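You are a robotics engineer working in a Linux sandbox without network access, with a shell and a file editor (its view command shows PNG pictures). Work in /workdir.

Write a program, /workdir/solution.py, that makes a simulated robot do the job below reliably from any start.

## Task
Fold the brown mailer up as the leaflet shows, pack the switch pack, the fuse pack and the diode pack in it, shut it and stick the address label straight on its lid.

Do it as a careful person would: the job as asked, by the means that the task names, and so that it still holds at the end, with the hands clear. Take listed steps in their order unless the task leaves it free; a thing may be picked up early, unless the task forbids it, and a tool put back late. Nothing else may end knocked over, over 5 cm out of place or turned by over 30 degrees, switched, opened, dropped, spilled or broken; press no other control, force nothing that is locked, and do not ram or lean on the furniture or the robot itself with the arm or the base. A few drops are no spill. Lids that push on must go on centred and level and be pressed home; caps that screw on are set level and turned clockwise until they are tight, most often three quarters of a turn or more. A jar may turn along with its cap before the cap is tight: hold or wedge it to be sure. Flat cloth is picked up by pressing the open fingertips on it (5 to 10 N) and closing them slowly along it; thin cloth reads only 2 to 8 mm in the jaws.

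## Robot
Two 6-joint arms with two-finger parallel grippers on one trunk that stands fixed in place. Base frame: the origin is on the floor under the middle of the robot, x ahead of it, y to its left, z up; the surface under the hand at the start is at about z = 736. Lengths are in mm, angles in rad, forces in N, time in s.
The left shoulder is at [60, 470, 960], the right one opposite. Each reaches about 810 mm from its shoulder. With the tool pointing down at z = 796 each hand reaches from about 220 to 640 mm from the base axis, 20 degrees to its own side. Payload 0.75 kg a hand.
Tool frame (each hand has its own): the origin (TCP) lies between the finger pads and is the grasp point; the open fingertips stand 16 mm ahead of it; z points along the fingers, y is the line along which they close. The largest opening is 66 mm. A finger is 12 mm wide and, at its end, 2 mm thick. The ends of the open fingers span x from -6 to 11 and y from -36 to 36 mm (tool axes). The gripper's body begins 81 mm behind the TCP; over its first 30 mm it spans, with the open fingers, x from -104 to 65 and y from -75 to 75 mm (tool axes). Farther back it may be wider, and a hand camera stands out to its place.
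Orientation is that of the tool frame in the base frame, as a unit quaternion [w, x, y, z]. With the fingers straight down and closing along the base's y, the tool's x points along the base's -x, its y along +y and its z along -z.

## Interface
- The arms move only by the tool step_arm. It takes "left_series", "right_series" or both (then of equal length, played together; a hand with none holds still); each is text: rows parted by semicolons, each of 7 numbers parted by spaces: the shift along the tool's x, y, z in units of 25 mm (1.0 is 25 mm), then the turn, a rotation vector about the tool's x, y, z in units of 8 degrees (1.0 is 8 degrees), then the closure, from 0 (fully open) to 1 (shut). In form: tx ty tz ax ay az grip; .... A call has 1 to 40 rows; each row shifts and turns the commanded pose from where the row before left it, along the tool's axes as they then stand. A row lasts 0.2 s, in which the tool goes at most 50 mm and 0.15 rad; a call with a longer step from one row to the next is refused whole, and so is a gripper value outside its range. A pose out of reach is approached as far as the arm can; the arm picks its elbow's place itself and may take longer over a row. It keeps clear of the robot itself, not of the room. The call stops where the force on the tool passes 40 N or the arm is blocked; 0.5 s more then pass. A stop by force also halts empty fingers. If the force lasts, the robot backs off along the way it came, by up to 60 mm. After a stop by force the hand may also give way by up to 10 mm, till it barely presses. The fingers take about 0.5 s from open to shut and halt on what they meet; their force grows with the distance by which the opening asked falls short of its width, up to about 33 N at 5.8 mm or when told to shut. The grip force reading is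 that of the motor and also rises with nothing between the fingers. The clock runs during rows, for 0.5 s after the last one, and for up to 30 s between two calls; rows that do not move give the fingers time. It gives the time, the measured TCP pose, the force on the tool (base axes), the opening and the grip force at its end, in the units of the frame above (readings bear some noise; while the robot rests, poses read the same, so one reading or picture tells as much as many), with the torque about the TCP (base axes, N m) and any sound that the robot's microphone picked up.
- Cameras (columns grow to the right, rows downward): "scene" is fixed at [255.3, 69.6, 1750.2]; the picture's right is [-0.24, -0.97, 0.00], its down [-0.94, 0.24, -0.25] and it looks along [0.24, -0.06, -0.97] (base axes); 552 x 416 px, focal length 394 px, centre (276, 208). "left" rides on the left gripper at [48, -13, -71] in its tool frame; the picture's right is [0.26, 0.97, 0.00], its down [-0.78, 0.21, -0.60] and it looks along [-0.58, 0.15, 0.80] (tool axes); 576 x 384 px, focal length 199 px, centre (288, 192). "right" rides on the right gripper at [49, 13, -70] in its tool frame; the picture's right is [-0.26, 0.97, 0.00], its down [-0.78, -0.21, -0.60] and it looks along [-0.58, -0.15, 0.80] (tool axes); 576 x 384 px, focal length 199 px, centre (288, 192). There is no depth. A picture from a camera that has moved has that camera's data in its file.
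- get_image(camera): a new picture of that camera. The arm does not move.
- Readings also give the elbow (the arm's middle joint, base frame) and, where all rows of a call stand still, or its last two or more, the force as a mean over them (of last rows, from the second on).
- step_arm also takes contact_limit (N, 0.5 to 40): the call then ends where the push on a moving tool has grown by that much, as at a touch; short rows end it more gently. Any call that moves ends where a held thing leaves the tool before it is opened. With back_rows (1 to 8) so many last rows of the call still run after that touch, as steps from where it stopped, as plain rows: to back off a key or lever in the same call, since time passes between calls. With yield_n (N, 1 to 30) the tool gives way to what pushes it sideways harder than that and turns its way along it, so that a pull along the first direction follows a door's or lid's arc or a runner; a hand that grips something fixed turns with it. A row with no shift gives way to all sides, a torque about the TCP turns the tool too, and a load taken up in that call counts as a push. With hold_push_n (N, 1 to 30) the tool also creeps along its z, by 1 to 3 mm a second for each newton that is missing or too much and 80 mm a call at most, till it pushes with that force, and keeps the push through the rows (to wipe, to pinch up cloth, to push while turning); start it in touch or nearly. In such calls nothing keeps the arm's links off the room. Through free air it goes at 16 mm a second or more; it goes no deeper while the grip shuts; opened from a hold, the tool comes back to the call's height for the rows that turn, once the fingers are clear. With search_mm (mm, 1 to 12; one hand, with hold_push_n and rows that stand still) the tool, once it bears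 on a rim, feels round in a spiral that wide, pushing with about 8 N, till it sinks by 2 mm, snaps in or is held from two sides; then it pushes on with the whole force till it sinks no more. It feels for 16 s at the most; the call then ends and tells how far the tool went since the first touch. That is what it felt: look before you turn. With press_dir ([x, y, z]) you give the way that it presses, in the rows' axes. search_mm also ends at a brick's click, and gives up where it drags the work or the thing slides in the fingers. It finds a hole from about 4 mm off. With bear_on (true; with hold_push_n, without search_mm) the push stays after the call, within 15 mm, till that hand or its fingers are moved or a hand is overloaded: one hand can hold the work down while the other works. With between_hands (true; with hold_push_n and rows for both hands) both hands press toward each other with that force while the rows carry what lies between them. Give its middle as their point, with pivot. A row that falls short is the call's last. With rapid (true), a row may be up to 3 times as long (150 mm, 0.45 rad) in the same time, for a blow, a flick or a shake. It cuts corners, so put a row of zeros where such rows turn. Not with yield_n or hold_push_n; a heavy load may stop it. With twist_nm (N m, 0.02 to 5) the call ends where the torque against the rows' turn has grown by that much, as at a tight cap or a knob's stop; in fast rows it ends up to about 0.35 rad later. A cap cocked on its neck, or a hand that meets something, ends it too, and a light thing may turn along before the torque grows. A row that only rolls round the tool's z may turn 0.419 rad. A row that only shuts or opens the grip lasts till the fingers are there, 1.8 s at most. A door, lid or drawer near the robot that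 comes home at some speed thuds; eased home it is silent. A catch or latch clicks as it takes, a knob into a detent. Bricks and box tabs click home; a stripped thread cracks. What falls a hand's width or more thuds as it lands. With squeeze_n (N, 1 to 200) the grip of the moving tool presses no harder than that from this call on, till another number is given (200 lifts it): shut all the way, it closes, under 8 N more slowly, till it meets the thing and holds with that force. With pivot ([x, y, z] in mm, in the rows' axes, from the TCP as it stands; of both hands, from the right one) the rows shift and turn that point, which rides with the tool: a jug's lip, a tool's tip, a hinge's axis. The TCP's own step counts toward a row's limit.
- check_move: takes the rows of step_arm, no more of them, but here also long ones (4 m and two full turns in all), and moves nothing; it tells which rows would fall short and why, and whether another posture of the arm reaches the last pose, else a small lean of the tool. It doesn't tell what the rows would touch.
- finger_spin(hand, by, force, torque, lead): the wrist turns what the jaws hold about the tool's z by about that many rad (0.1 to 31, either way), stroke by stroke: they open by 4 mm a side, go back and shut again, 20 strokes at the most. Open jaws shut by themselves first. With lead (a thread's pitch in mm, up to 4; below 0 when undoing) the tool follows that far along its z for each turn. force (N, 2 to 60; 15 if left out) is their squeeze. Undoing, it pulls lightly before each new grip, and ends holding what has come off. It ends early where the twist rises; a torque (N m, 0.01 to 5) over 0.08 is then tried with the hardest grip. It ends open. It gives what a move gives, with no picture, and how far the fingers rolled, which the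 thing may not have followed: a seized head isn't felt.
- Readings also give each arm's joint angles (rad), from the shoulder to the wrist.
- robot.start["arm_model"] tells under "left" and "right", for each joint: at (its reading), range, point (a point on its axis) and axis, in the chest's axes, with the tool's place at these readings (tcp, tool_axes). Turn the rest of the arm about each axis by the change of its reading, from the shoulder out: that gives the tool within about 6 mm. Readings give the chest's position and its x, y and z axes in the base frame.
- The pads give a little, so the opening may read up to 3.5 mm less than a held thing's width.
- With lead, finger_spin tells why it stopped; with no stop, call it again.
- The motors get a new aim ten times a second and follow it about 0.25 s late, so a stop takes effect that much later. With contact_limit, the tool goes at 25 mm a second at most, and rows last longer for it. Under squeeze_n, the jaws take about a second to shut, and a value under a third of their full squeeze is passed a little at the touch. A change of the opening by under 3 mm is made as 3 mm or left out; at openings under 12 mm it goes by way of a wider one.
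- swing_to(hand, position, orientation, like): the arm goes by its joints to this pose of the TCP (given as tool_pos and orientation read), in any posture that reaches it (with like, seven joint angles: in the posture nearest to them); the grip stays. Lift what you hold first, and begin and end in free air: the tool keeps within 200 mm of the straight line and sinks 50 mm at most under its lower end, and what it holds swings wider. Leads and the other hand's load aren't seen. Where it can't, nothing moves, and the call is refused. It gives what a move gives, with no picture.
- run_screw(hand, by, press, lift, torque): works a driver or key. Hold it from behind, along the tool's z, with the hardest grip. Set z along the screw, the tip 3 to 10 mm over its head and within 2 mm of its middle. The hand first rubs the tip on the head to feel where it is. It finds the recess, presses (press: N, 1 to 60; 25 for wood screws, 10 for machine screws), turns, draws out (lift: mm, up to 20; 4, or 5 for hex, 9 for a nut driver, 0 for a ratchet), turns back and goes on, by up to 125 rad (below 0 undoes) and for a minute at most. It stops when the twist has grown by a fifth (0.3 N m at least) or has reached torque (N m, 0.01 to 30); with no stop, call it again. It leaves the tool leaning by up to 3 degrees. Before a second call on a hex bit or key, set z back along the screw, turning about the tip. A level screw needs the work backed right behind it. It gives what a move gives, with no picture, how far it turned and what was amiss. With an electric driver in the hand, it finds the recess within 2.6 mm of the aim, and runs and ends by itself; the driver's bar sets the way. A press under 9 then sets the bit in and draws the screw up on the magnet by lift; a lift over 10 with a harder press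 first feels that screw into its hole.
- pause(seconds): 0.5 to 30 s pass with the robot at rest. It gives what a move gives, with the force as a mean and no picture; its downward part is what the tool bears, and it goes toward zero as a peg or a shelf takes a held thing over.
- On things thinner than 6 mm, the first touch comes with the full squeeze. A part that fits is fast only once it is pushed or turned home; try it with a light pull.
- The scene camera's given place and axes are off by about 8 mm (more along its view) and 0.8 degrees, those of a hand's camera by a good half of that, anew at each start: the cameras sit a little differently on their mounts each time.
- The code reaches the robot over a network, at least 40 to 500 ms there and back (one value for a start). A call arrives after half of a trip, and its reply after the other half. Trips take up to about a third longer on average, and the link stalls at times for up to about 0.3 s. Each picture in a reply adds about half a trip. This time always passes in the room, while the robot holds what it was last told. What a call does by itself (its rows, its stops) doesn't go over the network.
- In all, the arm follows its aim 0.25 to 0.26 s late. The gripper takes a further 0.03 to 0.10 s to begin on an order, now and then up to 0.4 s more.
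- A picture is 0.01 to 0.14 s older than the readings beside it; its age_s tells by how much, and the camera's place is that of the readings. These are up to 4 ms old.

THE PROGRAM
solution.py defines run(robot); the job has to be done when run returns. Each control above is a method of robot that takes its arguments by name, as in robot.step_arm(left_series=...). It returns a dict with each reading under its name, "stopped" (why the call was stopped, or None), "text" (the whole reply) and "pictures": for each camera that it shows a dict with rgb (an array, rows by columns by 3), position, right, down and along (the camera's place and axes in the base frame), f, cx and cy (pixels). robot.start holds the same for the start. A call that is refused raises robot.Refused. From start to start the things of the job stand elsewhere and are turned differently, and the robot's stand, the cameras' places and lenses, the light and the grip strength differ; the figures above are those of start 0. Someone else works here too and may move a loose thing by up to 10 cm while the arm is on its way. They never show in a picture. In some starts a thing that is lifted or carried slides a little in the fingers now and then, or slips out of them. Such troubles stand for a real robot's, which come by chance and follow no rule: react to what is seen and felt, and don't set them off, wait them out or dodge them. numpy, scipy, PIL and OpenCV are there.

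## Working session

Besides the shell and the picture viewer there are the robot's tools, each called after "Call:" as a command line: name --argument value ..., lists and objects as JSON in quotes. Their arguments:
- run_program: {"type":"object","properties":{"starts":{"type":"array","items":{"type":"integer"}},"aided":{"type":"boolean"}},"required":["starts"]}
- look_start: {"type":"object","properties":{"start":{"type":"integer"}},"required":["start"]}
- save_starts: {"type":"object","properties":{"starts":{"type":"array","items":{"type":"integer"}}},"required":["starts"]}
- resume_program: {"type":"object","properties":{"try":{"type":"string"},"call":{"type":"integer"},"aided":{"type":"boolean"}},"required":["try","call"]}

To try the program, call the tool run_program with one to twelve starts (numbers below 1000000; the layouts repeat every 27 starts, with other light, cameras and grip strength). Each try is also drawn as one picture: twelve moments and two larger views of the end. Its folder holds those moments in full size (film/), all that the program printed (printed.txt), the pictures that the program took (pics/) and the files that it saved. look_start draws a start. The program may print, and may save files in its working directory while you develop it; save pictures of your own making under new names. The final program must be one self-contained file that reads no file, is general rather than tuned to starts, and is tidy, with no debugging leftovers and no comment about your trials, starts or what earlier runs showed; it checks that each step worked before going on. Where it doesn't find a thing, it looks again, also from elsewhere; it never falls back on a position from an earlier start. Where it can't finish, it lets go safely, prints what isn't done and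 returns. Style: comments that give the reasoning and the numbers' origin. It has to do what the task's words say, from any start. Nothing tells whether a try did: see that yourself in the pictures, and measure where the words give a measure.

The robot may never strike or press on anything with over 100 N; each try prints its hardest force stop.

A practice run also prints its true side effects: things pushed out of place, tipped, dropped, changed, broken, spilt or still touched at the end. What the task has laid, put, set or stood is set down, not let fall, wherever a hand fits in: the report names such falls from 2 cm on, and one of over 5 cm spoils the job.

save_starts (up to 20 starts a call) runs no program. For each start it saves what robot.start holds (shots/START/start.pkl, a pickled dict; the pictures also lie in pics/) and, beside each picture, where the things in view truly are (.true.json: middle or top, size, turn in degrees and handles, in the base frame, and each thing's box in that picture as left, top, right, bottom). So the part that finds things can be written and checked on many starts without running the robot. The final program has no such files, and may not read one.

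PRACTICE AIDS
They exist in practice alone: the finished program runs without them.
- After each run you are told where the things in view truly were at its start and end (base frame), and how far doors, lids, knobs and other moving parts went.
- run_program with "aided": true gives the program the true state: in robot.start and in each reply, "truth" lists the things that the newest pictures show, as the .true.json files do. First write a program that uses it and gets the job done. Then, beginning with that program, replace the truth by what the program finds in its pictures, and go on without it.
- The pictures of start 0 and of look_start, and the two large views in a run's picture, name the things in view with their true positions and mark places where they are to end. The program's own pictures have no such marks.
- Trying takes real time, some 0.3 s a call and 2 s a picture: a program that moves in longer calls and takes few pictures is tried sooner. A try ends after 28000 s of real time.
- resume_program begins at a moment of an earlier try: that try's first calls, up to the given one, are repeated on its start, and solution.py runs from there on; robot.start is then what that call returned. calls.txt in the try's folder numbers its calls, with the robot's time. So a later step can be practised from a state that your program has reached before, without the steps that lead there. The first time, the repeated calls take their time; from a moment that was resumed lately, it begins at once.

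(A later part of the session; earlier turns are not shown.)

```bash
cd /workdir && cat src/35_arms.py src/55_strokes.py
```

```text
# ---------------------------------------------------------------------------
# Driving the arms
# ---------------------------------------------------------------------------

# The servos are springs (N m per rad): to push, a joint is sent past its place.
STIFFNESS = np.array([170.0, 250.0, 230.0, 70.0, 150.0, 25.0])
# The weights of upper arm, forearm and hand: the joint that carries each, its place along the link, and N.
WEIGHTS = (1, 200, 7.8), (2, 170, 7.4), (5, 80, 8.8)
# A joint sags under its load, and friction, which grows with the load, leaves it short of its command.
SAG = np.array([2, 3, 2, 2, 2, 2]) / 1000  # rad per N m
FRICTION = np.array([2.5, 2, 2, 2.5, 4.5, 2.5]) / 1000  # rad
LOAD_FRICTION = np.array([1.9, 2.1, 1.4, 1.9, 1.9, 1.9]) / 1000  # rad per N m
MOTOR_LOW = np.array([-3.0, -1.7, 0.1, -3.04, 0.15, -3.04])
MOTOR_HIGH = np.array([3.0, 1.405, 2.88, 3.04, 2.19, 3.04])
ROW_SECONDS, ROW_SHIFT, ROW_TURN, CALL_ROWS = 0.2, 49.0, 0.147, 40
NO_PUSH = np.zeros(3)

# One step of a path: joints, opening of the fingers, force that the tip exerts.
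Row = namedtuple('Row', 'q gap push')


class Arm:
    """One arm.  Its joint angles are the true ones: the readings plus their calibrated errors."""

    def __init__(self, name, reply):
        self.name, self.shoulder, self.reply = name, SHOULDER[name], reply
        self.nominal_mount = inverse(self.reported()) @ camera_pose(reply['pictures'][name])
        self.set_errors(np.zeros(18))
        self.gap = min(self.reading('gripper_width'), OPEN)
        self.habits = np.zeros((2, 6))  # this arm's own extra sag and friction, as shares of the usual friction
        self.restart()

    def set_errors(self, errors):
        """Errors of the joints' zeros, of the camera's mount and of the arm's foot, six each."""
        self.zero = errors[:6]
        self.mount = self.nominal_mount @ nudge(errors[6:12])
        self.foot = self.usual_foot = shift(self.shoulder) @ nudge(errors[12:]) @ shift(-self.shoulder)

    def restart(self):
        """Go on from the measured pose."""
        self.sent, self.q = self.reported(), self.joints()
        self.sense, self.trim, self.push = np.zeros(6), np.zeros(6), NO_PUSH

    def reading(self, key):
        return np.array(self.reply[f'{self.name}_{key}'], float)

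    def reported(self):
        axes = Rotation.from_quat(np.roll(self.reading('orientation'), -1))
        return pose_of(axes.as_matrix(), self.reading('tool_pos'))

    def joints(self):
        return backward(self.shoulder, self.reported()) + self.zero

    def tool(self, q=None):
        """The tool's true pose, at the measured joints unless others are given."""
        return self.foot @ forward(self.shoulder, self.joints() if q is None else q)

    def solve(self, tool):
        return backward(self.shoulder, inverse(self.foot) @ tool)

    def balls(self, q, gap, which=slice(None)):
        frames = link_frames(self.shoulder, q)
        return np.concatenate([moved_balls(self.foot @ frames[-1], hand_balls(gap)[which]),
                               moved_balls(self.foot @ frames[2], FOREARM_BALLS)], -2)

    def torques(self, link, point, force):
        """What a force at this point of a link (6: the tool) does to the joints, in N m."""
        frames = np.array(link_frames(self.shoulder, self.q))
        moments = np.cross(apply(frames[link], point) - frames[:6, :3, 3], force) / 1000
        return dot(rotate(frames[:6], JOINT_AXES), moments) * (np.arange(6) <= link)

    def command(self, row):
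        """The pose to ask for so that the arm ends up at the row's joints with the row's push."""
        self.sense = np.clip(self.sense + (row.q - self.q) / 0.001, -1, 1)
        self.q, self.gap, self.push = row
        load = sum(self.torques(link, place * Z, -weight * Z) for link, place, weight in WEIGHTS)
        effort = self.torques(6, TIP, row.push)
        # Pressing down takes the arm's weight off the joints, and with it most of their friction.
        self.friction, rubbing = (FRICTION + LOAD_FRICTION * abs(net) for net in (load, load - effort))
        lead = (self.friction * self.habits[0] - SAG * load + rubbing * self.sense * (1 + self.habits[1])
                + effort / STIFFNESS + self.trim)
        return forward(self.shoulder, np.clip(row.q - self.zero + lead, MOTOR_LOW, MOTOR_HIGH))

    def learn(self):
        """After a long move through free air: adapt to how far it missed."""
        miss = np.clip((self.q - self.joints()) / self.friction, -1, 1)
        self.habits += 0.1 * np.array([miss, miss * self.sense])


class Path:
    """Rows for one arm, built up from where it was last sent."""

    def __init__(self, arm):
        self.arm, self.rows = arm, []
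        self.last = Row(arm.q, arm.gap, arm.push)

    def through(self, joints, gap=None, push=None):
        """Opening and push change evenly on the way."""
        first = self.last
        gap, push = first.gap if gap is None else gap, first.push if push is None else np.asarray(push)
        for k, q in enumerate(joints, 1):
            share = k / len(joints)
            self.last = Row(q, first.gap + (gap - first.gap) * share, first.push + (push - first.push) * share)
            self.rows.append(self.last)
        return self

    def line(self, tool, speed=100.0, point=TIP, gap=None, push=None):
        start = self.arm.tool(self.last.q)
        rows = max(norm(apply(tool, point) - apply(start, point)) / (speed * ROW_SECONDS),
                   norm(twist_of(inverse(start) @ tool)[:3]) / 0.1)
        joints = self.arm.solve(between(start, tool, np.linspace(0, 1, int(rows) + 2)[1:], point))
        if joint_margin(joints).min() < -0.06 or abs(np.diff([self.last.q, *joints], axis=0)).max() > 0.6:
            raise Setback(f'the {self.arm.name} arm cannot follow a line')
        return self.through(joints, gap, push)

    def by(self, offset, speed=100.0, **changes):
        return self.line(shift(offset) @ self.arm.tool(self.last.q), speed, **changes)

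    def wait(self, seconds=ROW_SECONDS, **changes):
        return self.through([self.last.q] * round(seconds / ROW_SECONDS), **changes)


def joint_line(a, b):
    """Joints from a (left out) to b, in steps of at most 35 mm and 0.13 rad of the tool."""
    tools = forward(np.zeros(3), np.linspace(a, b, 13))
    steps = twist_of(inverse(tools[:-1]) @ tools[1:])
    rows = 12 * max(norm(steps[:, :3]).max() / 0.13, norm(steps[:, 3:]).max() / 35)
    return np.linspace(a, b, int(max(rows, abs(b - a).max() / 0.2)) + 2)[1:]


class Rig:
    """The robot's two arms and three cameras."""

    def __init__(self, robot):
        self.robot = robot
        self.left, self.right = self.arms = [Arm(name, robot.start) for name in SHOULDER]
        self.scene_pose = camera_pose(robot.start['pictures']['scene'])
        self.table_colours = {}
        self.table_z = 736.0  # from the robot's description; calibration replaces it
        self.heard = ''
        self.resynchronise()

    def other(self, arm):
        return self.right if arm is self.left else self.left

    def take(self, reply):
        for arm in self.arms:
            arm.reply = reply
        self.heard += ''.join(line for line in reply['text'].splitlines() if 'sound' in line)

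    def move(self, *paths, **options):
        """Play the paths of one or both arms together."""
        paths = [path for path in paths if path.rows]
        if not paths:
            return
        for path in paths:
            joints, gaps, _ = map(np.array, zip(*path.rows))
            tools = path.arm.tool(joints)
            if (apply(tools, TIP)[:, 2] - abs(tools[:, 2, 1]) * gaps / 2).min() < self.table_z - 6:
                raise Setback('a move would have led into the table')
        series = {path.arm.name + '_series': [] for path in paths}
        # The last row is given twice, so that the arm is at rest when it is read.
        for k in range(max(len(path.rows) for path in paths) + 1):
            goals = [path.arm.command(path.rows[min(k, len(path.rows) - 1)]) for path in paths]
            steps = np.array([twist_of(inverse(path.arm.sent) @ goal) for path, goal in zip(paths, goals)])
            parts = int(max(norm(steps[:, :3]).max() / ROW_TURN, norm(steps[:, 3:]).max() / ROW_SHIFT)) + 1
            for path, goal, rows in zip(paths, goals, series.values()):
                arm = path.arm
                for pose in between(arm.sent, goal, np.linspace(0, 1, parts + 1)[1:]):
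                    step = twist_of(inverse(arm.sent) @ pose)
                    numbers = (*step[3:] / 25, *np.degrees(step[:3]) / 8, np.clip(1 - arm.gap / OPEN, 0, 1))
                    rows.append(' '.join(f'{number:.6f}' for number in numbers))
                    arm.sent = pose
        for first in range(0, max(map(len, series.values())), CALL_ROWS):
            reply = self.robot.step_arm(**options, **{key: ';'.join(rows[first:first + CALL_ROWS])
                                                      for key, rows in series.items()})
            self.take(reply)
            if reply['stopped'] or 'out of reach' in reply['text']:
                self.resynchronise()
                raise Setback(f"a move was cut short ({str(reply['stopped'] or 'out of reach')[:60]})")

    def resynchronise(self):
        """Rows are relative, so the commanded pose has to be known.  A swing to where the tool is sets it."""
        for arm in self.arms:
            arm.restart()
            try:
                self.take(self.robot.swing_to(
                    hand=arm.name, position=arm.sent[:3, 3].tolist(), like=arm.reading('joint angles').tolist(),
                    orientation=np.roll(Rotation.from_matrix(arm.sent[:3, :3]).as_quat(), 1).tolist()))
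            except self.robot.Refused:
                pass

    def pause(self, seconds):
        self.take(self.robot.pause(seconds=seconds))

    def settle(self, *arms, within=0.8):
        """In free air: correct what friction has left of the last move."""
        for _ in range(6):
            paths = []
            for arm in arms:
                goal, now = arm.q, arm.joints()
                if norm(apply(arm.tool(now), TIP) - apply(arm.tool(goal), TIP)) > within:
                    # Joints within a count of their encoders are left alone.  About half of an error is chance.
                    off = (goal - now) * (abs(goal - now) > [0.0012, 0.0012, 0.0015, 0.004, 0.003, 0.01])
                    arm.q, arm.trim = goal - off, np.clip(arm.trim + off / 2, -0.02, 0.02)
                    paths.append(Path(arm).through([goal]))
            if not paths:
                return
            self.move(*paths)

    def view(self, arm=None):
        """A new picture from an arm's camera, or from the scene camera."""
        name = arm.name if arm else 'scene'
        picture = self.robot.get_image(camera=name)['pictures'][name]
        if name not in self.table_colours:
            self.table_colours[name] = table_colour(picture)
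        return View(picture, arm.tool() @ arm.mount if arm else self.scene_pose, self.table_colours[name])
# ---------------------------------------------------------------------------
# Strokes: what a hand does, told in the mailer's frame
# ---------------------------------------------------------------------------
# A stroke can be made in many ways, with the hand leaning this way or that.
# All of them are worked out together, so that the arms can take their pick.

DOWN = turn(Y, 180)
BOTH = (1, -1)
ALL_ROUND = np.arange(0, 360, 15)

# axes: the tool's orientation.  spot: where it touches, on the flat blank.  finger: the
# one that touches (+-1, along the tool's y).  follow: the share of a panel's turn that the tool makes too.
Ways = namedtuple('Ways', 'axes spot finger follow cost')
# A pose on a stroke, for each way.  shape is how the mailer is bent by then;
# the hand has to be clear of all its panels but those named in touching.
Key = namedtuple('Key', 'tool gap shape touching speed push wait', defaults=((), 60.0, NO_PUSH, 0.0))


def leaning(azimuth, elevation, roll):
    """The orientation that has the wrist in this direction from the tip.  At roll 180
    the big camera is uppermost; at 90 the finger +1 is, at 270 the finger -1."""
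    return turn(Z, azimuth) @ turn(Y, 90 - np.asarray(elevation)) @ DOWN @ turn(Z, -np.asarray(roll))


def all_ways(spots, azimuths, elevations, rolls, fingers=(1,), follows=(0,)):
    spot, azimuth, elevation, roll, finger, follow = map(np.array, zip(*itertools.product(
        spots, azimuths, elevations, rolls, fingers, follows)))
    return Ways(leaning(azimuth, elevation, roll), spot.astype(float), finger, follow, np.zeros(len(spot)))


def some(ways, index):
    return Ways(*(values[index] for values in ways))


def fingertip(finger, gap):
    return TIP + np.multiply.outer(finger, Y) * gap / 2


def touching(axes, finger, gap, point, toward):
    """The tool pose in which the fingertip's corner that leads in this direction is at the point."""
    lead = np.clip(8 * rotate(inverse(axes), toward), -1, 1)
    return placed(axes, fingertip(finger, gap) + lead * (np.ptp(TIP_X) / 2, 0 if gap else 1.5, 0), point)


def backed_off(key, back=30.0, up=12.0):
    return key._replace(tool=shift(up * Z) @ key.tool @ shift(-back * Z), speed=100.0, push=NO_PUSH, wait=0.0)


class Stroke:
    """The ways in which keys_for(shape, ways) leaves the hand clear of table and mailer.
    The first two keys are free of the card; the third touches it or takes hold."""

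    def __init__(self, shape, ways, keys_for, also_clear_of=(), fingers=(1,)):
        self.keys_for = keys_for
        keys = keys_for(shape, ways)
        room, alive = np.full(len(ways.cost), np.inf), np.arange(len(ways.cost))
        for key in keys[len(keys) // 2:] + keys[:len(keys) // 2] + [keys[2]._replace(shape=s) for s in also_clear_of]:
            hand = hand_balls(key.gap)
            balls = moved_balls(key.tool[alive], hand)
            gaps = np.minimum(key.shape.distance(balls[..., :3], [n for n in NAMES if n not in key.touching]),
                              balls[..., 2]) - hand[:, 3]
            # The farther from the working tip, the less sure is a ball's place relative to the card.
            tips = fingertip(np.outer(fingers, ways.finger[alive]), key.gap)
            wanted = np.clip(0.15 * norm(hand[:, :3] - tips[:, :, None]).min(0), 0, 12)
            room[alive] = np.minimum(room[alive], ((gaps + 1) / (wanted + 1)).min(1))
            alive = alive[room[alive] > 0.3]
        self.ways = some(ways._replace(cost=ways.cost + 2 * np.maximum(1 - room, 0)), alive)
        self.keys = [key._replace(tool=key.tool[alive]) for key in keys]

    def thinned(self, count):
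        """A copy with no more than that many ways, cheap ones by preference."""
        kept = np.argsort(self.ways.cost + np.random.default_rng(0).uniform(0, 3, len(self.ways.cost)))[:count]
        thin = copy.copy(self)
        thin.ways, thin.keys = some(self.ways, kept), [key._replace(tool=key.tool[kept]) for key in self.keys]
        return thin

    def single(self, index, shape):
        """The keys of one way, for the mailer's shape as it is known now."""
        return [key._replace(tool=key.tool[0]) for key in self.keys_for(shape, some(self.ways, [index]))]


def pressing(shape, spots, also_clear_of=(), force=20.0):
    """The shut fingertips come down on one of these spots (in the mailer's frame)."""
    def keys_for(shape, ways):
        on = Key(touching(ways.axes, 1, 0, ways.spot, -Z), 0, shape, speed=12, push=-force * Z, wait=0.2)
        return [backed_off(on, 20, 25), backed_off(on, 0, 6), on]

    ways = all_ways(spots, ALL_ROUND[::2], (43, 54, 68), (90, 135, 180, 225, 270))
    return Stroke(shape, ways, keys_for, also_clear_of)


def flap_length(name):
    panel = PANELS[name]
    return ((panel.outline - panel.hinge[:2]) @ panel.outward[:2]).max()


def spots_on(name, out, along, z=0.0):
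    """Points of the blank that far out from a panel's hinge and along it; z = 0 is the underside."""
    panel = PANELS[name]
    return [panel.hinge * LEVEL + o * panel.outward + a * hinge_axis(name) + z * Z
            for o in np.atleast_1d(out) for a in along]


def scooping(name, spots, azimuths, elevations, follows=(0,)):
    """Ways with the hand open and leaning outward, where the lower finger does the work."""
    ways = all_ways(spots, heading(PANELS[name].outward) + np.array(azimuths), elevations, (90, 270), follows=follows)
    askew = 1 + dot(unit(ways.axes[:, :3, 2] * LEVEL), PANELS[name].outward)
    return ways._replace(finger=-np.sign(ways.axes[:, 2, 1]), cost=4 * askew)


def astride(name, spots, skews, pitches=(0,), finger=-1):
    """Ways in which the hand points at a flat panel's hinge from outside, with a finger toward each face.
    The upper (1) or the lower (-1) finger does the work.  follow is how far the hand is pitched up about the hinge."""
    outward = PANELS[name].outward
    ways = all_ways(spots, heading(outward) + np.array(skews), [0], (90, 270), follows=pitches)
    return ways._replace(finger=finger * np.sign(ways.axes[:, 2, 1]), cost=3 + 3 * ways.axes[:, :3, 2] @ outward)


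def on_the_way(shape, goals, step=18.0):
    """The shapes from this one through each of the goals, no more than a step apart in the sum of their angles."""
    shapes = [shape]
    for goal in goals:
        start = shapes[-1]
        count = int(sum(abs(angle - start.angles[n]) for n, angle in goal.items()) / step) + 1
        shapes += [start.bent({n: start.angles[n] + (angle - start.angles[n]) * k / count for n, angle in goal.items()})
                   for k in range(1, count + 1)]
    return shapes


def raising(shape, name, along, goal):
    """Raise a flap that lies flat, at one of these places along its cut edge.

    No finger gets under card on a table.  But a steep finger that stands on the table and presses
    its pad against the cut edge carries it up by friction, as long as it goes on pressing."""
    panel = PANELS[name]

    def keys_for(shape, ways):
        axes = turn(hinge_axis(name), ways.follow) @ ways.axes

        def key(bent, out, up=0.0, force=0.0, down=0.0, **more):
            point = apply(bent.frame[name], ways.spot) + out * panel.outward
            point[:, 2] = up if bent is shape else point[:, 2]
            return Key(touching(axes, ways.finger, OPEN, point, -Z), OPEN, bent, (name,),
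                       push=-force * rotate(bent.frame[name], panel.outward) - down * Z, **more)

        # As the joints turn from pushing to lifting, the pad may fall back by some mm.  So it
        # goes on shoving the blank against the other hand's hold until it is well on its way.
        near = key(shape, 5, 6)
        arc = [key(bent, -7, force=10, speed=30) for bent in on_the_way(shape, [goal], 13)[1:]]
        return [backed_off(near, 20, 15), near, key(shape, 4, 0.6, down=4, speed=12, wait=0.2),
                key(shape, -1, 0.6, force=10, down=3, speed=10, wait=0.4), key(shape, -5, 5, force=10, speed=12),
                *arc, backed_off(arc[-1], 25, 10)]

    ways = astride(name, spots_on(name, flap_length(name), along, 0.6), (-30, -15, 0, 15, 30), (58, 70, 82))
    return Stroke(shape, ways._replace(cost=3 * ways.cost + (ways.follow < 60)), keys_for)


def under_edge(shape, name, ways, axes, face, gap=OPEN):
    """The tool pose in which a finger bears on a flap's underside with its tip at the way's spot; or, while
    the finger's face (given as a direction toward the tip) leans over the flap, with that face on the flap's edge."""
    panel, frame = PANELS[name], shape.frame[name]
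    overlap = flap_length(name) - (ways.spot - panel.hinge) @ panel.outward
    face = rotate(inverse(frame), face)
    lean = np.maximum(np.arctan2(-face[:, 2], -face @ panel.outward), 0)[:, None]
    point = ways.spot + overlap[:, None] * ((1 - np.cos(lean)) * panel.outward - np.sin(lean) * Z)
    return touching(axes, ways.finger, gap, apply(frame, point), frame[:3, 2])


def rolling(shape, name, spots, goals):
    """Roll a raised flap over through these goals with the pad of the outer finger, and let it spring back."""
    def keys_for(shape, ways):
        axes = turn(hinge_axis(name), ways.follow) @ ways.axes
        arc = [Key(under_edge(bent, name, ways, axes, axes[:, :3, 2]), OPEN, bent, (name,))
               for bent in on_the_way(shape, goals, 24)]
        near = arc[0]._replace(tool=shift(9 * PANELS[name].outward + 3 * Z) @ arc[0].tool)
        return [backed_off(near), near, *arc[1:], arc[-3], backed_off(arc[-4], 25, 10)]

    return Stroke(shape, astride(name, spots, (-30, -15, 0, 15, 30), (58, 70, 82)), keys_for)


def doubling(shape, name, base, spots, skews, goals, dwell):
    """Fold a flap over until it lies on the base panel, from the side of the fold: one finger pushes it round
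    through these goals, the other comes to lie behind the base, and the hand shuts on the two."""
    sandwich = [name, PANELS[name].parent, base] + [n for n in NAMES if n.endswith('ear')]

    def keys_for(shape, ways):
        shapes = on_the_way(shape, goals, 22)
        frame = shapes[-1].frame[base]
        axes, across = frame @ ways.axes, frame[:3, 2]
        back = axes[:, :3, 2] - FINGER_TAPER * across
        arc = []
        for bent in shapes:
            height = apply(inverse(frame) @ bent.frame[name], ways.spot[0])[2]
            left = shapes[-1].slope(name) - bent.slope(name)
            gap = min(height + 0.2 * left, OPEN) if left < 100 else OPEN
            arc.append(Key(under_edge(bent, name, ways, axes, back, gap), gap, bent, sandwich, speed=30 if left < 100 else 60))
        near = arc[0]._replace(tool=shift(-9 * across) @ arc[0].tool)
        return [backed_off(near), near, *arc[1:], arc[-1]._replace(gap=0.0, wait=dwell), arc[-3], arc[-5],
                backed_off(arc[-5], 30, 5)]

    return Stroke(shape, astride(name, spots, skews, finger=1), keys_for, fingers=BOTH)


def sweeping(shape, name, ways, goal, gap=0.0, dwell=0.0, lead=6.0, rubbing=(), back_to=0.0):
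    """Push a panel's underside, without sliding on it, until the hinges have the goal's
    angles; dwell; then ease off along the same arc, to the share back_to of the way."""
    def keys_for(shape, ways):
        def key(share, off=0.0):
            bent = shape.bent({n: (1 - share) * shape.angles[n] + share * goal[n] for n in goal})
            frame = bent.frame[name]
            axis = rotate(frame, hinge_axis(next(iter(goal))))
            axes = turn(axis, ways.follow * share * sum(goal[n] - shape.angles[n] for n in goal)) @ ways.axes
            point = apply(frame, ways.spot - off * Z)
            point[:, 2] = np.maximum(point[:, 2], 3.0)
            return Key(touching(axes, ways.finger, gap, point, frame[:3, 2]), gap, bent, rubbing)

        first, last = key(0, lead), key(back_to, lead)
        arc = [key(share) for share in np.linspace(0, 1, 7)[1:]]
        home = [key(share) for share in np.linspace(1, back_to, 5)[1:-1]]
        return [backed_off(first), first, *arc[:-1], arc[-1]._replace(wait=dwell), *home, last, backed_off(last)]

    return Stroke(shape, ways, keys_for)


def pinching(shape, name, spots, angles=(), dwell=0.0, also_clear_of=(), push=NO_PUSH):
    """Take a flap by its faces, turn it to these angles, dwelling at the first, and let go.
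    No second hand is needed: the table takes the hinge's moment under the rest of the blank."""
    panel = PANELS[name]

    def keys_for(shape, ways):
        def key(angle, gap=0.0, **more):
            bent = shape.bent({name: angle})
            return Key(bent.frame[name] @ placed(ways.axes, TIP, ways.spot), gap, bent, (name,), **more)

        # The hand cannot lie flatter than 38 degrees; a lower flap is scooped up by the closing fingers.
        lack = max(38 - shape.slope(name), 0)
        stops = [shape.angles[name] + lack, *angles]
        keys = [key(stops[0], 28 + 1.7 * lack)._replace(shape=shape, touching=()), key(stops[0], wait=1.0, push=push)]
        for a, b, wait in zip(stops, stops[1:], (dwell, 0.0)):
            keys += [key(angle) for angle in np.linspace(a, b, int(abs(b - a) / 18) + 2)[1:-1]] + [key(b, wait=wait)]
        keys.append(key(stops[-1], 36 if angles else keys[0].gap, wait=0.6))
        return [backed_off(keys[0], 40, 5), *keys, backed_off(keys[-1], 40, 5)]

    return Stroke(shape, astride(name, spots, np.arange(-50, 51, 12.5)), keys_for, also_clear_of, BOTH)


def handles(shape):
    """The pinches by which the mailer can be towed."""
    grips = {'front wall': spots_on('front wall', 42, (-55, -28, 28, 55), MID)}
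    if shape.angles['back wall'] < 10:
        grips['tuck'] = spots_on('tuck', 38, (-30, 0, 30), MID)
    for side in SIDES:
        if shape.locked(side):
            grips[f'{side} outer wall'] = spots_on(f'{side} outer wall', 45, (-25, 0, 25), 4.8)
        elif shape.angles[f'{side} outer wall'] < 10:
            grips[f'{side} inner wall'] = spots_on(f'{side} inner wall', 42, (-28, 0, 28), MID)
    return [pinching(shape, name, spots) for name, spots in grips.items() if shape.slope(name) > 16]
```

```bash
cd /workdir && cat src/58_planning.py src/65_handling.py src/70_folding.py
```

```text
# ---------------------------------------------------------------------------
# Planning: which arm, which way, and where the mailer has to lie for it
# ---------------------------------------------------------------------------
# A task is one stroke, or two for the two hands (the second mostly holds the
# mailer down).  A station is a pose of the mailer on the table.

# mismatch tells from the two hands' spots what it costs to use them together.
Task = namedtuple('Task', 'strokes mismatch', defaults=(lambda a, b: 0,))
Part = namedtuple('Part', 'arm stroke way')


def way_costs(room, arm, stroke, stations):
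    """How awkward each way of the stroke is for the arm, by station and way; inf if it cannot be done."""
    wrists = np.array([apply(key.tool, -HAND * Z) for key in stroke.keys], np.float32)
    shoulders = apply(inverse(stations), arm.shoulder).astype(np.float32)
    station, way = np.nonzero(np.all([norm(w - shoulders[:, None]) < 598 for w in wrists], 0))
    strain, before = np.zeros(len(way)), None
    for key in stroke.keys:
        tool = stations[station] @ key.tool[way]
        q = arm.solve(tool)
        tip = apply(tool, fingertip(stroke.ways.finger[way], key.gap))
        # Each of these is 1 at its limit and 0 where there is room to spare.
        tight = [1 - joint_margin(q) / 0.12,
                 (35 - room.clearance(moved_balls(tool, hand_balls(key.gap)[SPARSE]))) / 25,
                 (abs(q - (q if before is None else before)).max(-1) - 0.5) / 0.4,
                 (40 - room.from_edge[room.cells(tip)]) / 25 * (tip[:, 2] < room.table_z + 8)]
        strain = np.max([strain, *tight], 0)
        station, way, strain, before = (values[strain < 1] for values in (station, way, strain, q))
    costs = np.full((len(stations), len(stroke.ways.cost)), np.inf)
    # The arms were calibrated with the forearm rolled by up to 1.6 rad, and an arm that is
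    # nearly straight has little say in how hard it pushes.
    costs[station, way] = (stroke.ways.cost[way] + 4 * strain ** 2 + 0.3 * before[:, 3] ** 2
                           + 5 * np.maximum(0.9 - before[:, 2], 0) ** 2)
    return costs


def swept_balls(arm, stroke, ways, station):
    """The room that the arm takes in the course of each of these ways."""
    keys = stroke.keys[::-1][::1 + len(stroke.keys) // 8]
    return np.concatenate([arm.balls(arm.solve(station @ key.tool[ways]), key.gap, SPARSE) for key in keys], -2)


def cheapest(costs, count):
    order = np.argsort(costs)[:count]
    return order[np.isfinite(costs[order])]


def pair_up(arms, task, costs, stations):
    """The cheapest ways that keep the arms clear of each other at all these stations.  Gives the cost and the parts."""
    strokes = task.strokes
    # A little chance in the short list keeps it from being all of one kind.
    ways = [cheapest(c + np.random.default_rng(0).uniform(0, 3, len(c)), 100) for c in costs]
    if not all(map(len, ways)):
        return np.inf, None
    if len(strokes) == 1:
        return costs[0].min(), [Part(arms[0], strokes[0], costs[0].argmin())]
    total = (costs[0][ways[0], None] + costs[1][ways[1]]
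             + task.mismatch(strokes[0].ways.spot[ways[0], None], strokes[1].ways.spot[ways[1]]))
    first, second = ([swept_balls(*part, station).astype(np.float32) for station in stations]
                     for part in zip(arms, strokes, ways))
    best = (np.inf, None)
    for k, row in enumerate(total):
        worth = np.flatnonzero(row < best[0])
        if len(worth):
            apart = np.min([balls_apart(a[k], b[worth]) for a, b in zip(first, second)], 0)
            row = row[worth] + np.where(apart > 10, 4 * np.maximum((35 - apart) / 25, 0) ** 2, np.inf)
            if row.min() < best[0]:
                best = (row.min(), list(map(Part, arms, strokes, (ways[0][k], ways[1][worth[row.argmin()]]))))
    return best


def cast_task(room, arms, task, station):
    """Share a task out among the arms.  Gives the cost and the parts."""
    return min((pair_up(order, task, [way_costs(room, *part, station[None])[0] for part in zip(order, task.strokes)],
                        [station]) for order in (arms, arms[::-1])), key=lambda option: option[0])


# Two fingertips turn the blank without slipping if they press small panels at least this far apart.
DRAG_SPREAD = 240.0


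def lying_spots(shape):
    """The middles of the small panels that lie flat on the table, on their top face."""
    return np.reshape([shape.corners(name).mean(0) * LEVEL + CARD * Z for name in NAMES
                       if shape.corners(name)[:, 2].max() < 6 and name.endswith(('ear', 'wing', 'er wall'))], (-1, 3))


def hold_strain(room, arms, shape, stations):
    """Roughly how hard it is to shift and to turn the mailer at these stations: from 0 (easy) to 1 (impossible)."""
    towing = np.full(len(stations), np.inf)
    for count, stroke, arm in itertools.product((4, 24), handles(shape), arms[::-1]):
        dear = towing > 3
        towing[dear] = np.minimum(towing[dear], way_costs(room, arm, stroke.thinned(count), stations[dear]).min(1, initial=np.inf))
    spots = lying_spots(shape)
    there = apply(stations[:, None], spots)
    left, right = np.maximum([(norm((there - shoulder) * LEVEL) - 600) / 60 for shoulder in SHOULDER.values()],
                             np.maximum((45 - room.from_edge[room.cells(there)]) / 25, 0.25))
    a, b = np.nonzero(norm(spots - spots[:, None]) > DRAG_SPREAD)
    turning = np.minimum(np.clip(towing / 6 - 0.5, 0, 1), np.maximum(left[:, a], right[:, b]).min(1, initial=1))
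    return np.minimum(turning, np.minimum(left, right).min(1, initial=1)), turning


class Stations:
    """A grid of stations, and the shortest way to slide the mailer to each of them."""

    TICKS = np.arange(200, 621, 20.0), np.arange(-420, 161, 20.0), np.arange(0, 360, 10.0)
    LEVER = 2.5  # mm of sliding that a degree of turning counts as

    def __init__(self, room, arms, mailer):
        self.room, self.arms, self.start = room, arms, mailer.pose
        x, y, yaw = np.meshgrid(*self.TICKS, indexing='ij')
        self.poses = lying(x, y, room.table_z, yaw).reshape(-1, 4, 4)
        self.crowding = np.concatenate([room.crowding(mailer, part) for part in np.array_split(self.poses, 30)])
        free, strains = self.crowding < 1, np.ones((2, x.size))
        strains[:, free] = np.maximum(self.crowding[free], hold_strain(room, arms, mailer.at(np.eye(4)), self.poses[free]))
        toll, turning_toll = np.where(strains < 1, 1 + 30 * strains ** 2, np.inf)
        self.crowding = strains[0]
        index = np.arange(x.size).reshape(x.shape)
        links = []
        for step in itertools.product((-1, 0, 1), repeat=3):
            a, b = index.ravel(), np.roll(index, step, (0, 1, 2)).ravel()
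            length = self.apart(self.poses[a], self.poses[b])
            tolls = np.maximum(turning_toll[a], turning_toll[b]) if step[2] else toll[b]
            links.append(np.c_[a, b, length * np.where(length > 0, tolls, 0)][length < 40])
        near = np.flatnonzero(self.apart(self.poses, self.start) < 36)
        links.append(np.c_[np.full(len(near), x.size), near, (self.apart(self.poses[near], self.start) + 1) * toll[near]])
        a, b, length = np.concatenate(links).T
        use = np.isfinite(length) & (length > 0)
        graph = sparse.csr_matrix((length[use], (a[use].astype(int), b[use].astype(int))), (x.size + 1,) * 2)
        effort, self.previous = dijkstra(graph, indices=x.size, return_predecessors=True)
        self.effort = effort[:-1]

    @classmethod
    def apart(cls, a, b):
        return np.hypot(norm(a[..., :2, 3] - b[..., :2, 3]), cls.LEVER * wrap(yaw_of(a) - yaw_of(b)))

    @classmethod
    def in_steps(cls, track, step):
        return np.concatenate([track[:1]] + [between(a, b, np.linspace(0, 1, int(cls.apart(a, b) / step) + 2)[1:])
                                             for a, b in zip(track, track[1:])])

    def track(self, goal):
        """The poses on the way from the start to a station."""
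        if goal == len(self.poses):
            return self.start[None]
        return np.concatenate([self.track(self.previous[goal]), self.poses[[goal]]])

    def best_for(self, tasks, random):
        """A station that serves the first of the tasks and as many as possible of those after it."""
        open_to = np.flatnonzero(np.isfinite(self.effort))
        stations = random.permutation(open_to)[:1500]
        costs = self.effort[stations] / 200 + 6 * self.crowding[stations] ** 2
        rounds = []
        for task in tasks:
            alone = np.array([[way_costs(self.room, arm, stroke.thinned(60), self.poses[stations]).min(1, initial=np.inf)
                               for stroke in task.strokes] for arm in self.arms])
            costs = costs + (alone[:, 0] + alone[::-1, 1:].sum(1)).min(0)
            keep = cheapest(costs, 400)
            if not len(keep):
                break
            stations, costs = stations[keep], costs[keep]
            rounds.append((task, stations, costs))
        # So far each arm was taken by itself; the best few stations now have to pass the full test.
        served = {}
        for _, stations, _ in rounds:
            for station in stations[[k * k for k in range(8) if k * k < len(stations)]]:
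                if station not in served:
                    costs = (cast_task(self.room, self.arms, task, self.poses[station])[0] for task, _, _ in rounds)
                    gains = np.cumsum([9 - cost for cost in itertools.takewhile(np.isfinite, costs)])
                    served[station] = max(gains, default=-np.inf) - self.effort[station] / 200 - 6 * self.crowding[station] ** 2
        if max(served.values(), default=-np.inf) == -np.inf:
            raise Setback('there is no place on the table where the arms can do this')
        return max(served, key=served.get)
# ---------------------------------------------------------------------------
# Handling the mailer
# ---------------------------------------------------------------------------

# Card grips the table about as hard as it is pressed on it, and a fingertip grips card a little better.
DRAGGING_FORCE = 10.0


class Handler(Bench):
    def keys(self, part):
        """A part's keys in the room, for the mailer as it is known now."""
        pose = self.mailer.pose
        return [key._replace(tool=pose @ key.tool, push=rotate(pose, key.push))
                for key in part.stroke.single(part.way, self.shape)]

    def path(self, part, keys):
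        path = Path(part.arm)
        for key in keys:
            path.line(key.tool, key.speed, fingertip(part.stroke.ways.finger[part.way], key.gap), key.gap, key.push)
            path.wait(key.wait)
        return path

    def approach(self, parts):
        """Bring the hands to their first keys.  Tells whether the mailer still lies where it did."""
        firsts = {part.arm: self.keys(part)[0] for part in parts}
        self.travel({**{arm: (PARKED, OPEN) for arm in self.rig.arms},
                     **{arm: (arm.solve(key.tool), key.gap) for arm, key in firsts.items()}})
        before = self.mailer.pose
        self.look(*firsts)
        return Stations.apart(before, self.mailer.pose) < 12

    def engage(self, task, later=(), together=0):
        """Make ready for a task, sliding the mailer if need be to where it and later ones can be done."""
        goal = None
        for _ in range(14):
            cost, parts = cast_task(self.room, self.rig.arms, task, self.mailer.pose)
            later, tasks = itertools.tee(later)
            if cost > 7 or goal is not None or any(cast_task(self.room, self.rig.arms, other, self.mailer.pose)[0] > 7
                                                   for other in itertools.islice(tasks, together)):
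                stations = Stations(self.room, self.rig.arms, self.mailer)
                arrived = goal is not None and Stations.apart(stations.start, stations.poses[goal]) < 14
                if goal is None or stations.effort[goal] == np.inf or (arrived and not parts):
                    later, tasks = itertools.tee(later)
                    goal = stations.best_for(itertools.chain([task], tasks), self.random)
                if not parts or Stations.apart(stations.start, stations.poses[goal]) > 14:
                    self.slide(stations.track(goal))
                    continue
            if self.approach(parts):
                return parts
        raise Setback('the mailer does not get to where it can be worked on')

    def reach_in(self, *parts):
        """The first two keys of a stroke are free of the card, so the aim can be corrected there."""
        for k, within in enumerate((4.0, 2.0)):
            self.rig.move(*[self.path(part, [self.keys(part)[k]]).wait() for part in parts])
            self.rig.settle(*[part.arm for part in parts], within=within)

    def take_hold(self, *parts):
        """Go as far as the third key.  The arms are stiff: if a push is to have the force meant,
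        it has to be reckoned from the height at which the tip truly came to rest."""
        self.reach_in(*parts)
        self.rig.move(*[self.path(part, [self.keys(part)[2]]) for part in parts])
        pushing = [part.arm for part in parts if part.arm.push.any()]
        for arm in pushing:
            arm.trim[:3] = 0
        self.rig.move(*[Path(arm).by(Z * (apply(arm.tool(), TIP) - apply(arm.tool(arm.q), TIP))) for arm in pushing])

    def lift_off(self, *arms, gap=None):
        """Take the load off where the hands are, open them if a gap is given, and draw them back."""
        self.rig.move(*[Path(arm).through([arm.joints()], push=NO_PUSH).wait(gap=gap).wait(0.6 if gap else 0).by(8 * Z, 40)
                        .line(shift(25 * Z) @ arm.tool() @ shift(-20 * Z)) for arm in arms])

    def slide(self, track):
        """Slide the mailer along the track as far as one hold allows."""
        carry, parts, track = self.hold_for(track)
        if self.approach(parts):
            carry(parts, np.concatenate([[self.mailer.pose], track[1:]]))
            self.look(*[part.arm for part in parts])

    def hold_for(self, track):
        """The hold with which the mailer gets farthest: how it is used, its parts and its stretch of the track."""
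        arms, shape = self.rig.arms, self.shape
        holds = [(self.tow, Task([stroke]), [arm], track) for stroke in handles(shape) for arm in arms[::-1]]
        if len(lying_spots(shape)):
            both = Task([pressing(shape, lying_spots(shape), force=DRAGGING_FORCE)] * 2, lambda a, b: np.where(norm(a - b) > DRAG_SPREAD, 0, np.inf))
            # One fingertip, near the centre of mass, can shift the blank but not turn it.
            straight = np.r_[True, np.cumprod(abs(wrap(yaw_of(track[1:]) - yaw_of(track[1]))) < 5) > 0]
            holds += [(self.drag, both, arms, track)] + [
                (self.drag, Task([pressing(shape, [(0, 25, CARD)], force=DRAGGING_FORCE)]), [arm], pose_of(track[0, :3, :3], track[straight, :3, 3]))
                for arm in arms]
        costs = [[np.maximum.accumulate(way_costs(self.room, *part, poses)) for part in zip(users, task.strokes)]
                 for _, task, users, poses in holds]
        for limit, least in ((5, min(len(track), 4)), (20, 2)):
            for count, ((carry, task, users, poses), cost) in itertools.product(range(len(track), least - 1, -1), zip(holds, costs)):
                if count <= len(poses):
                    cost, parts = pair_up(users, task, [c[count - 1] for c in cost], poses[:count][::-3])
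                    if cost < limit:
                        return carry, parts, poses[:count]
        raise Setback('the arms find no hold to slide the mailer by')

    def drag(self, parts, track):
        """Drag the blank by the friction of fingertips, looking after every few steps whether it still follows."""
        self.take_hold(*parts)
        holds = {arm: inverse(track[0]) @ arm.tool(arm.q) for arm, _, _ in parts}
        poses = Stations.in_steps(track, 10)
        for first in range(0, len(poses) - 1, 6):
            leg, paths = poses[first:first + 7], [Path(arm) for arm in holds]
            for path, hold in zip(paths, holds.values()):
                for q, ahead in zip(path.arm.solve(leg[1:] @ hold), unit(np.diff(apply(leg @ hold, TIP), axis=0))):
                    path.through([q], push=DRAGGING_FORCE * (0.5 * ahead - Z))
            self.rig.move(*paths)
            self.mailer = self.mailer.at(leg[-1])
            self.look(*holds)
            if max(norm(apply(self.mailer.pose @ hold, TIP) - apply(arm.tool(), TIP)) for arm, hold in holds.items()) > 14:
                break
        self.lift_off(*holds)

    def tow(self, parts, track):
        """Take the mailer along by a flap.  That is lifted a little, so that the arm's sag does not press it on the table."""
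        (part,), rig = parts, self.rig
        arm, keys = part.arm, self.keys(part)
        self.reach_in(part)
        tools = Stations.in_steps(track, 14) @ inverse(track[0]) @ keys[2].tool
        rig.move(self.path(part, keys[2:3]).by(4 * Z, 20).through(arm.solve(shift(4 * Z) @ tools)).by(-4 * Z, 20))
        self.mailer = self.mailer.at(track[-1])
        rig.move(self.path(part, self.keys(part)[3:]))

    def recover(self):
        """After a setback: let go, get clear and look afresh."""
        low = [arm for arm in self.rig.arms if arm.tool()[2, 3] < self.rig.table_z + 60]
        self.lift_off(*low)
        self.park()
        self.look()

    def perform(self, parts):
        """Make the first part's stroke while the other hand, if it has a part, holds the mailer."""
        worker, *holders = parts
        self.take_hold(*holders)
        self.take_hold(worker)
        keys = self.keys(worker)
        found = worker.arm.tool(worker.arm.q) @ inverse(keys[2].tool)
        self.rig.move(self.path(worker, [key._replace(tool=found @ key.tool) for key in keys[3:]]))
        for holder in holders:
            self.lift_off(holder.arm, gap=holder.stroke.keys[0].gap)
# ---------------------------------------------------------------------------
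# The folds
# ---------------------------------------------------------------------------

UPPER_ROLLS = (90, 135, 180, 225, 270)


def on_card(xs, ys):
    return [(sign * x, y, CARD) for sign in BOTH for x in xs for y in ys]


def out_of_line(across, limit):
    """A push that is far to one side of the hold spins the blank or twists it up."""
    return lambda a, b: ((a - b) @ across / limit) ** 4


def raise_front_wall(shape):
    return Task([raising(shape, 'front wall', (-65, -25, 25, 65), {'front wall': 64}),
                 pressing(shape, on_card((25, 65, 105), (0, 30)))], out_of_line(X, 45))


def raise_tuck(shape):
    """The lid's hinge gives by some degrees too, and springs back."""
    return Task([raising(shape, 'tuck', (-30, 0, 30), {'lid': 8, 'tuck': 52}),
                 pressing(shape, on_card((10, 45), (0, 30, 85)))], out_of_line(X, 45))


def lift_lid(shape):
    """The lid's hinge and the tuck's give by some degrees under this push, and spring back."""
    goal = {'back wall': 100, 'lid': 12, 'tuck': shape.angles['tuck'] + 7}
    ways = scooping('tuck', spots_on('tuck', 44, (-50, 0, 50)), range(-75, 76, 15), (32, 40))
    ways = some(ways, ways.axes[:, :3, 2] @ Y + ways.axes[:, 0, 2] * ways.spot[:, 0] / 50 < -0.5)
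    return Task([sweeping(shape, 'tuck', ways, goal, OPEN, lead=12, rubbing=('tuck',), back_to=0.4),
                 pressing(shape, on_card((20, 60, 138), (-15, 20)), [shape.bent(goal)])], out_of_line(X, 90))


def crease_back_wall(shape, depth):
    goal, now = {'back wall': depth}, shape.angles['back wall']
    ways = all_ways(spots_on('lid', (15, 35, 60), (-58, 58)), range(30, 151, 15), (15, 22, 30, 42), UPPER_ROLLS,
                    follows=(0, 0.25, 0.5))
    return Task([sweeping(shape, 'lid', ways, goal, dwell=14, back_to=(78 - now) / (depth - now)),
                 pressing(shape, on_card([138], (-10, 15, 40)), [shape.bent({'back wall': a}) for a in (120, depth)])],
                out_of_line(X, 90))


def crease_front_wall(shape, depth):
    return Task([pinching(shape, 'front wall', spots_on('front wall', 42, (-55, -28, 28, 55), MID), (depth, 88), 14)])


def holding_front(shape, side, *also_clear_of):
    """A pinch on the front wall, away from the side that is worked on."""
    spots = [(-SIDES[side] * x, -94, MID) for x in (28, 45, 62)]
    return pinching(shape, 'front wall', spots, also_clear_of=also_clear_of, push=-8 * Z)


def fold_ear(shape, side, end):
    name = f'{side} {end} ear'
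    spots = [PANELS[name].outline[0].tolist() + [0]]
    ways = all_ways(np.sign(spots) * [(121, 76, 0), (121, 92, 0)], ALL_ROUND, (25, 36, 50, 65), ALL_ROUND[::3], follows=(0.25, 0.5, 0.75))
    return Task([sweeping(shape, name, ways, {name: 166}, dwell=3, back_to=0.45), holding_front(shape, side)])


def side_angles(side, outer, top, inner):
    return {f'{side} outer wall': outer, f'{side} wall top': top, f'{side} inner wall': inner}


def raise_side(shape, side):
    return Task([raising(shape, f'{side} inner wall', (-30, -15, 0, 15, 30), side_angles(side, 0, 15, 58)),
                 holding_front(shape, side)], lambda a, b: ((a[..., 1] + 51) / 50) ** 2)


def roll_side(shape, side):
    name = f'{side} inner wall'
    goals = side_angles(side, 90, 15, 35), side_angles(side, 90, 60, 60)
    return Task([rolling(shape, name, spots_on(name, 44, (-25, -12, 0, 12, 25)), goals), holding_front(shape, side)])


def lock_side(shape, side):
    name = f'{side} inner wall'
    goals = side_angles(side, 90, 32, 36), side_angles(side, 90, 90, 90)
    return Task([doubling(shape, name, f'{side} outer wall', spots_on(name, 42, (-25, -12, 0, 12, 25)), range(-40, 41, 10), goals, 1.6),
                 holding_front(shape, side)])
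```

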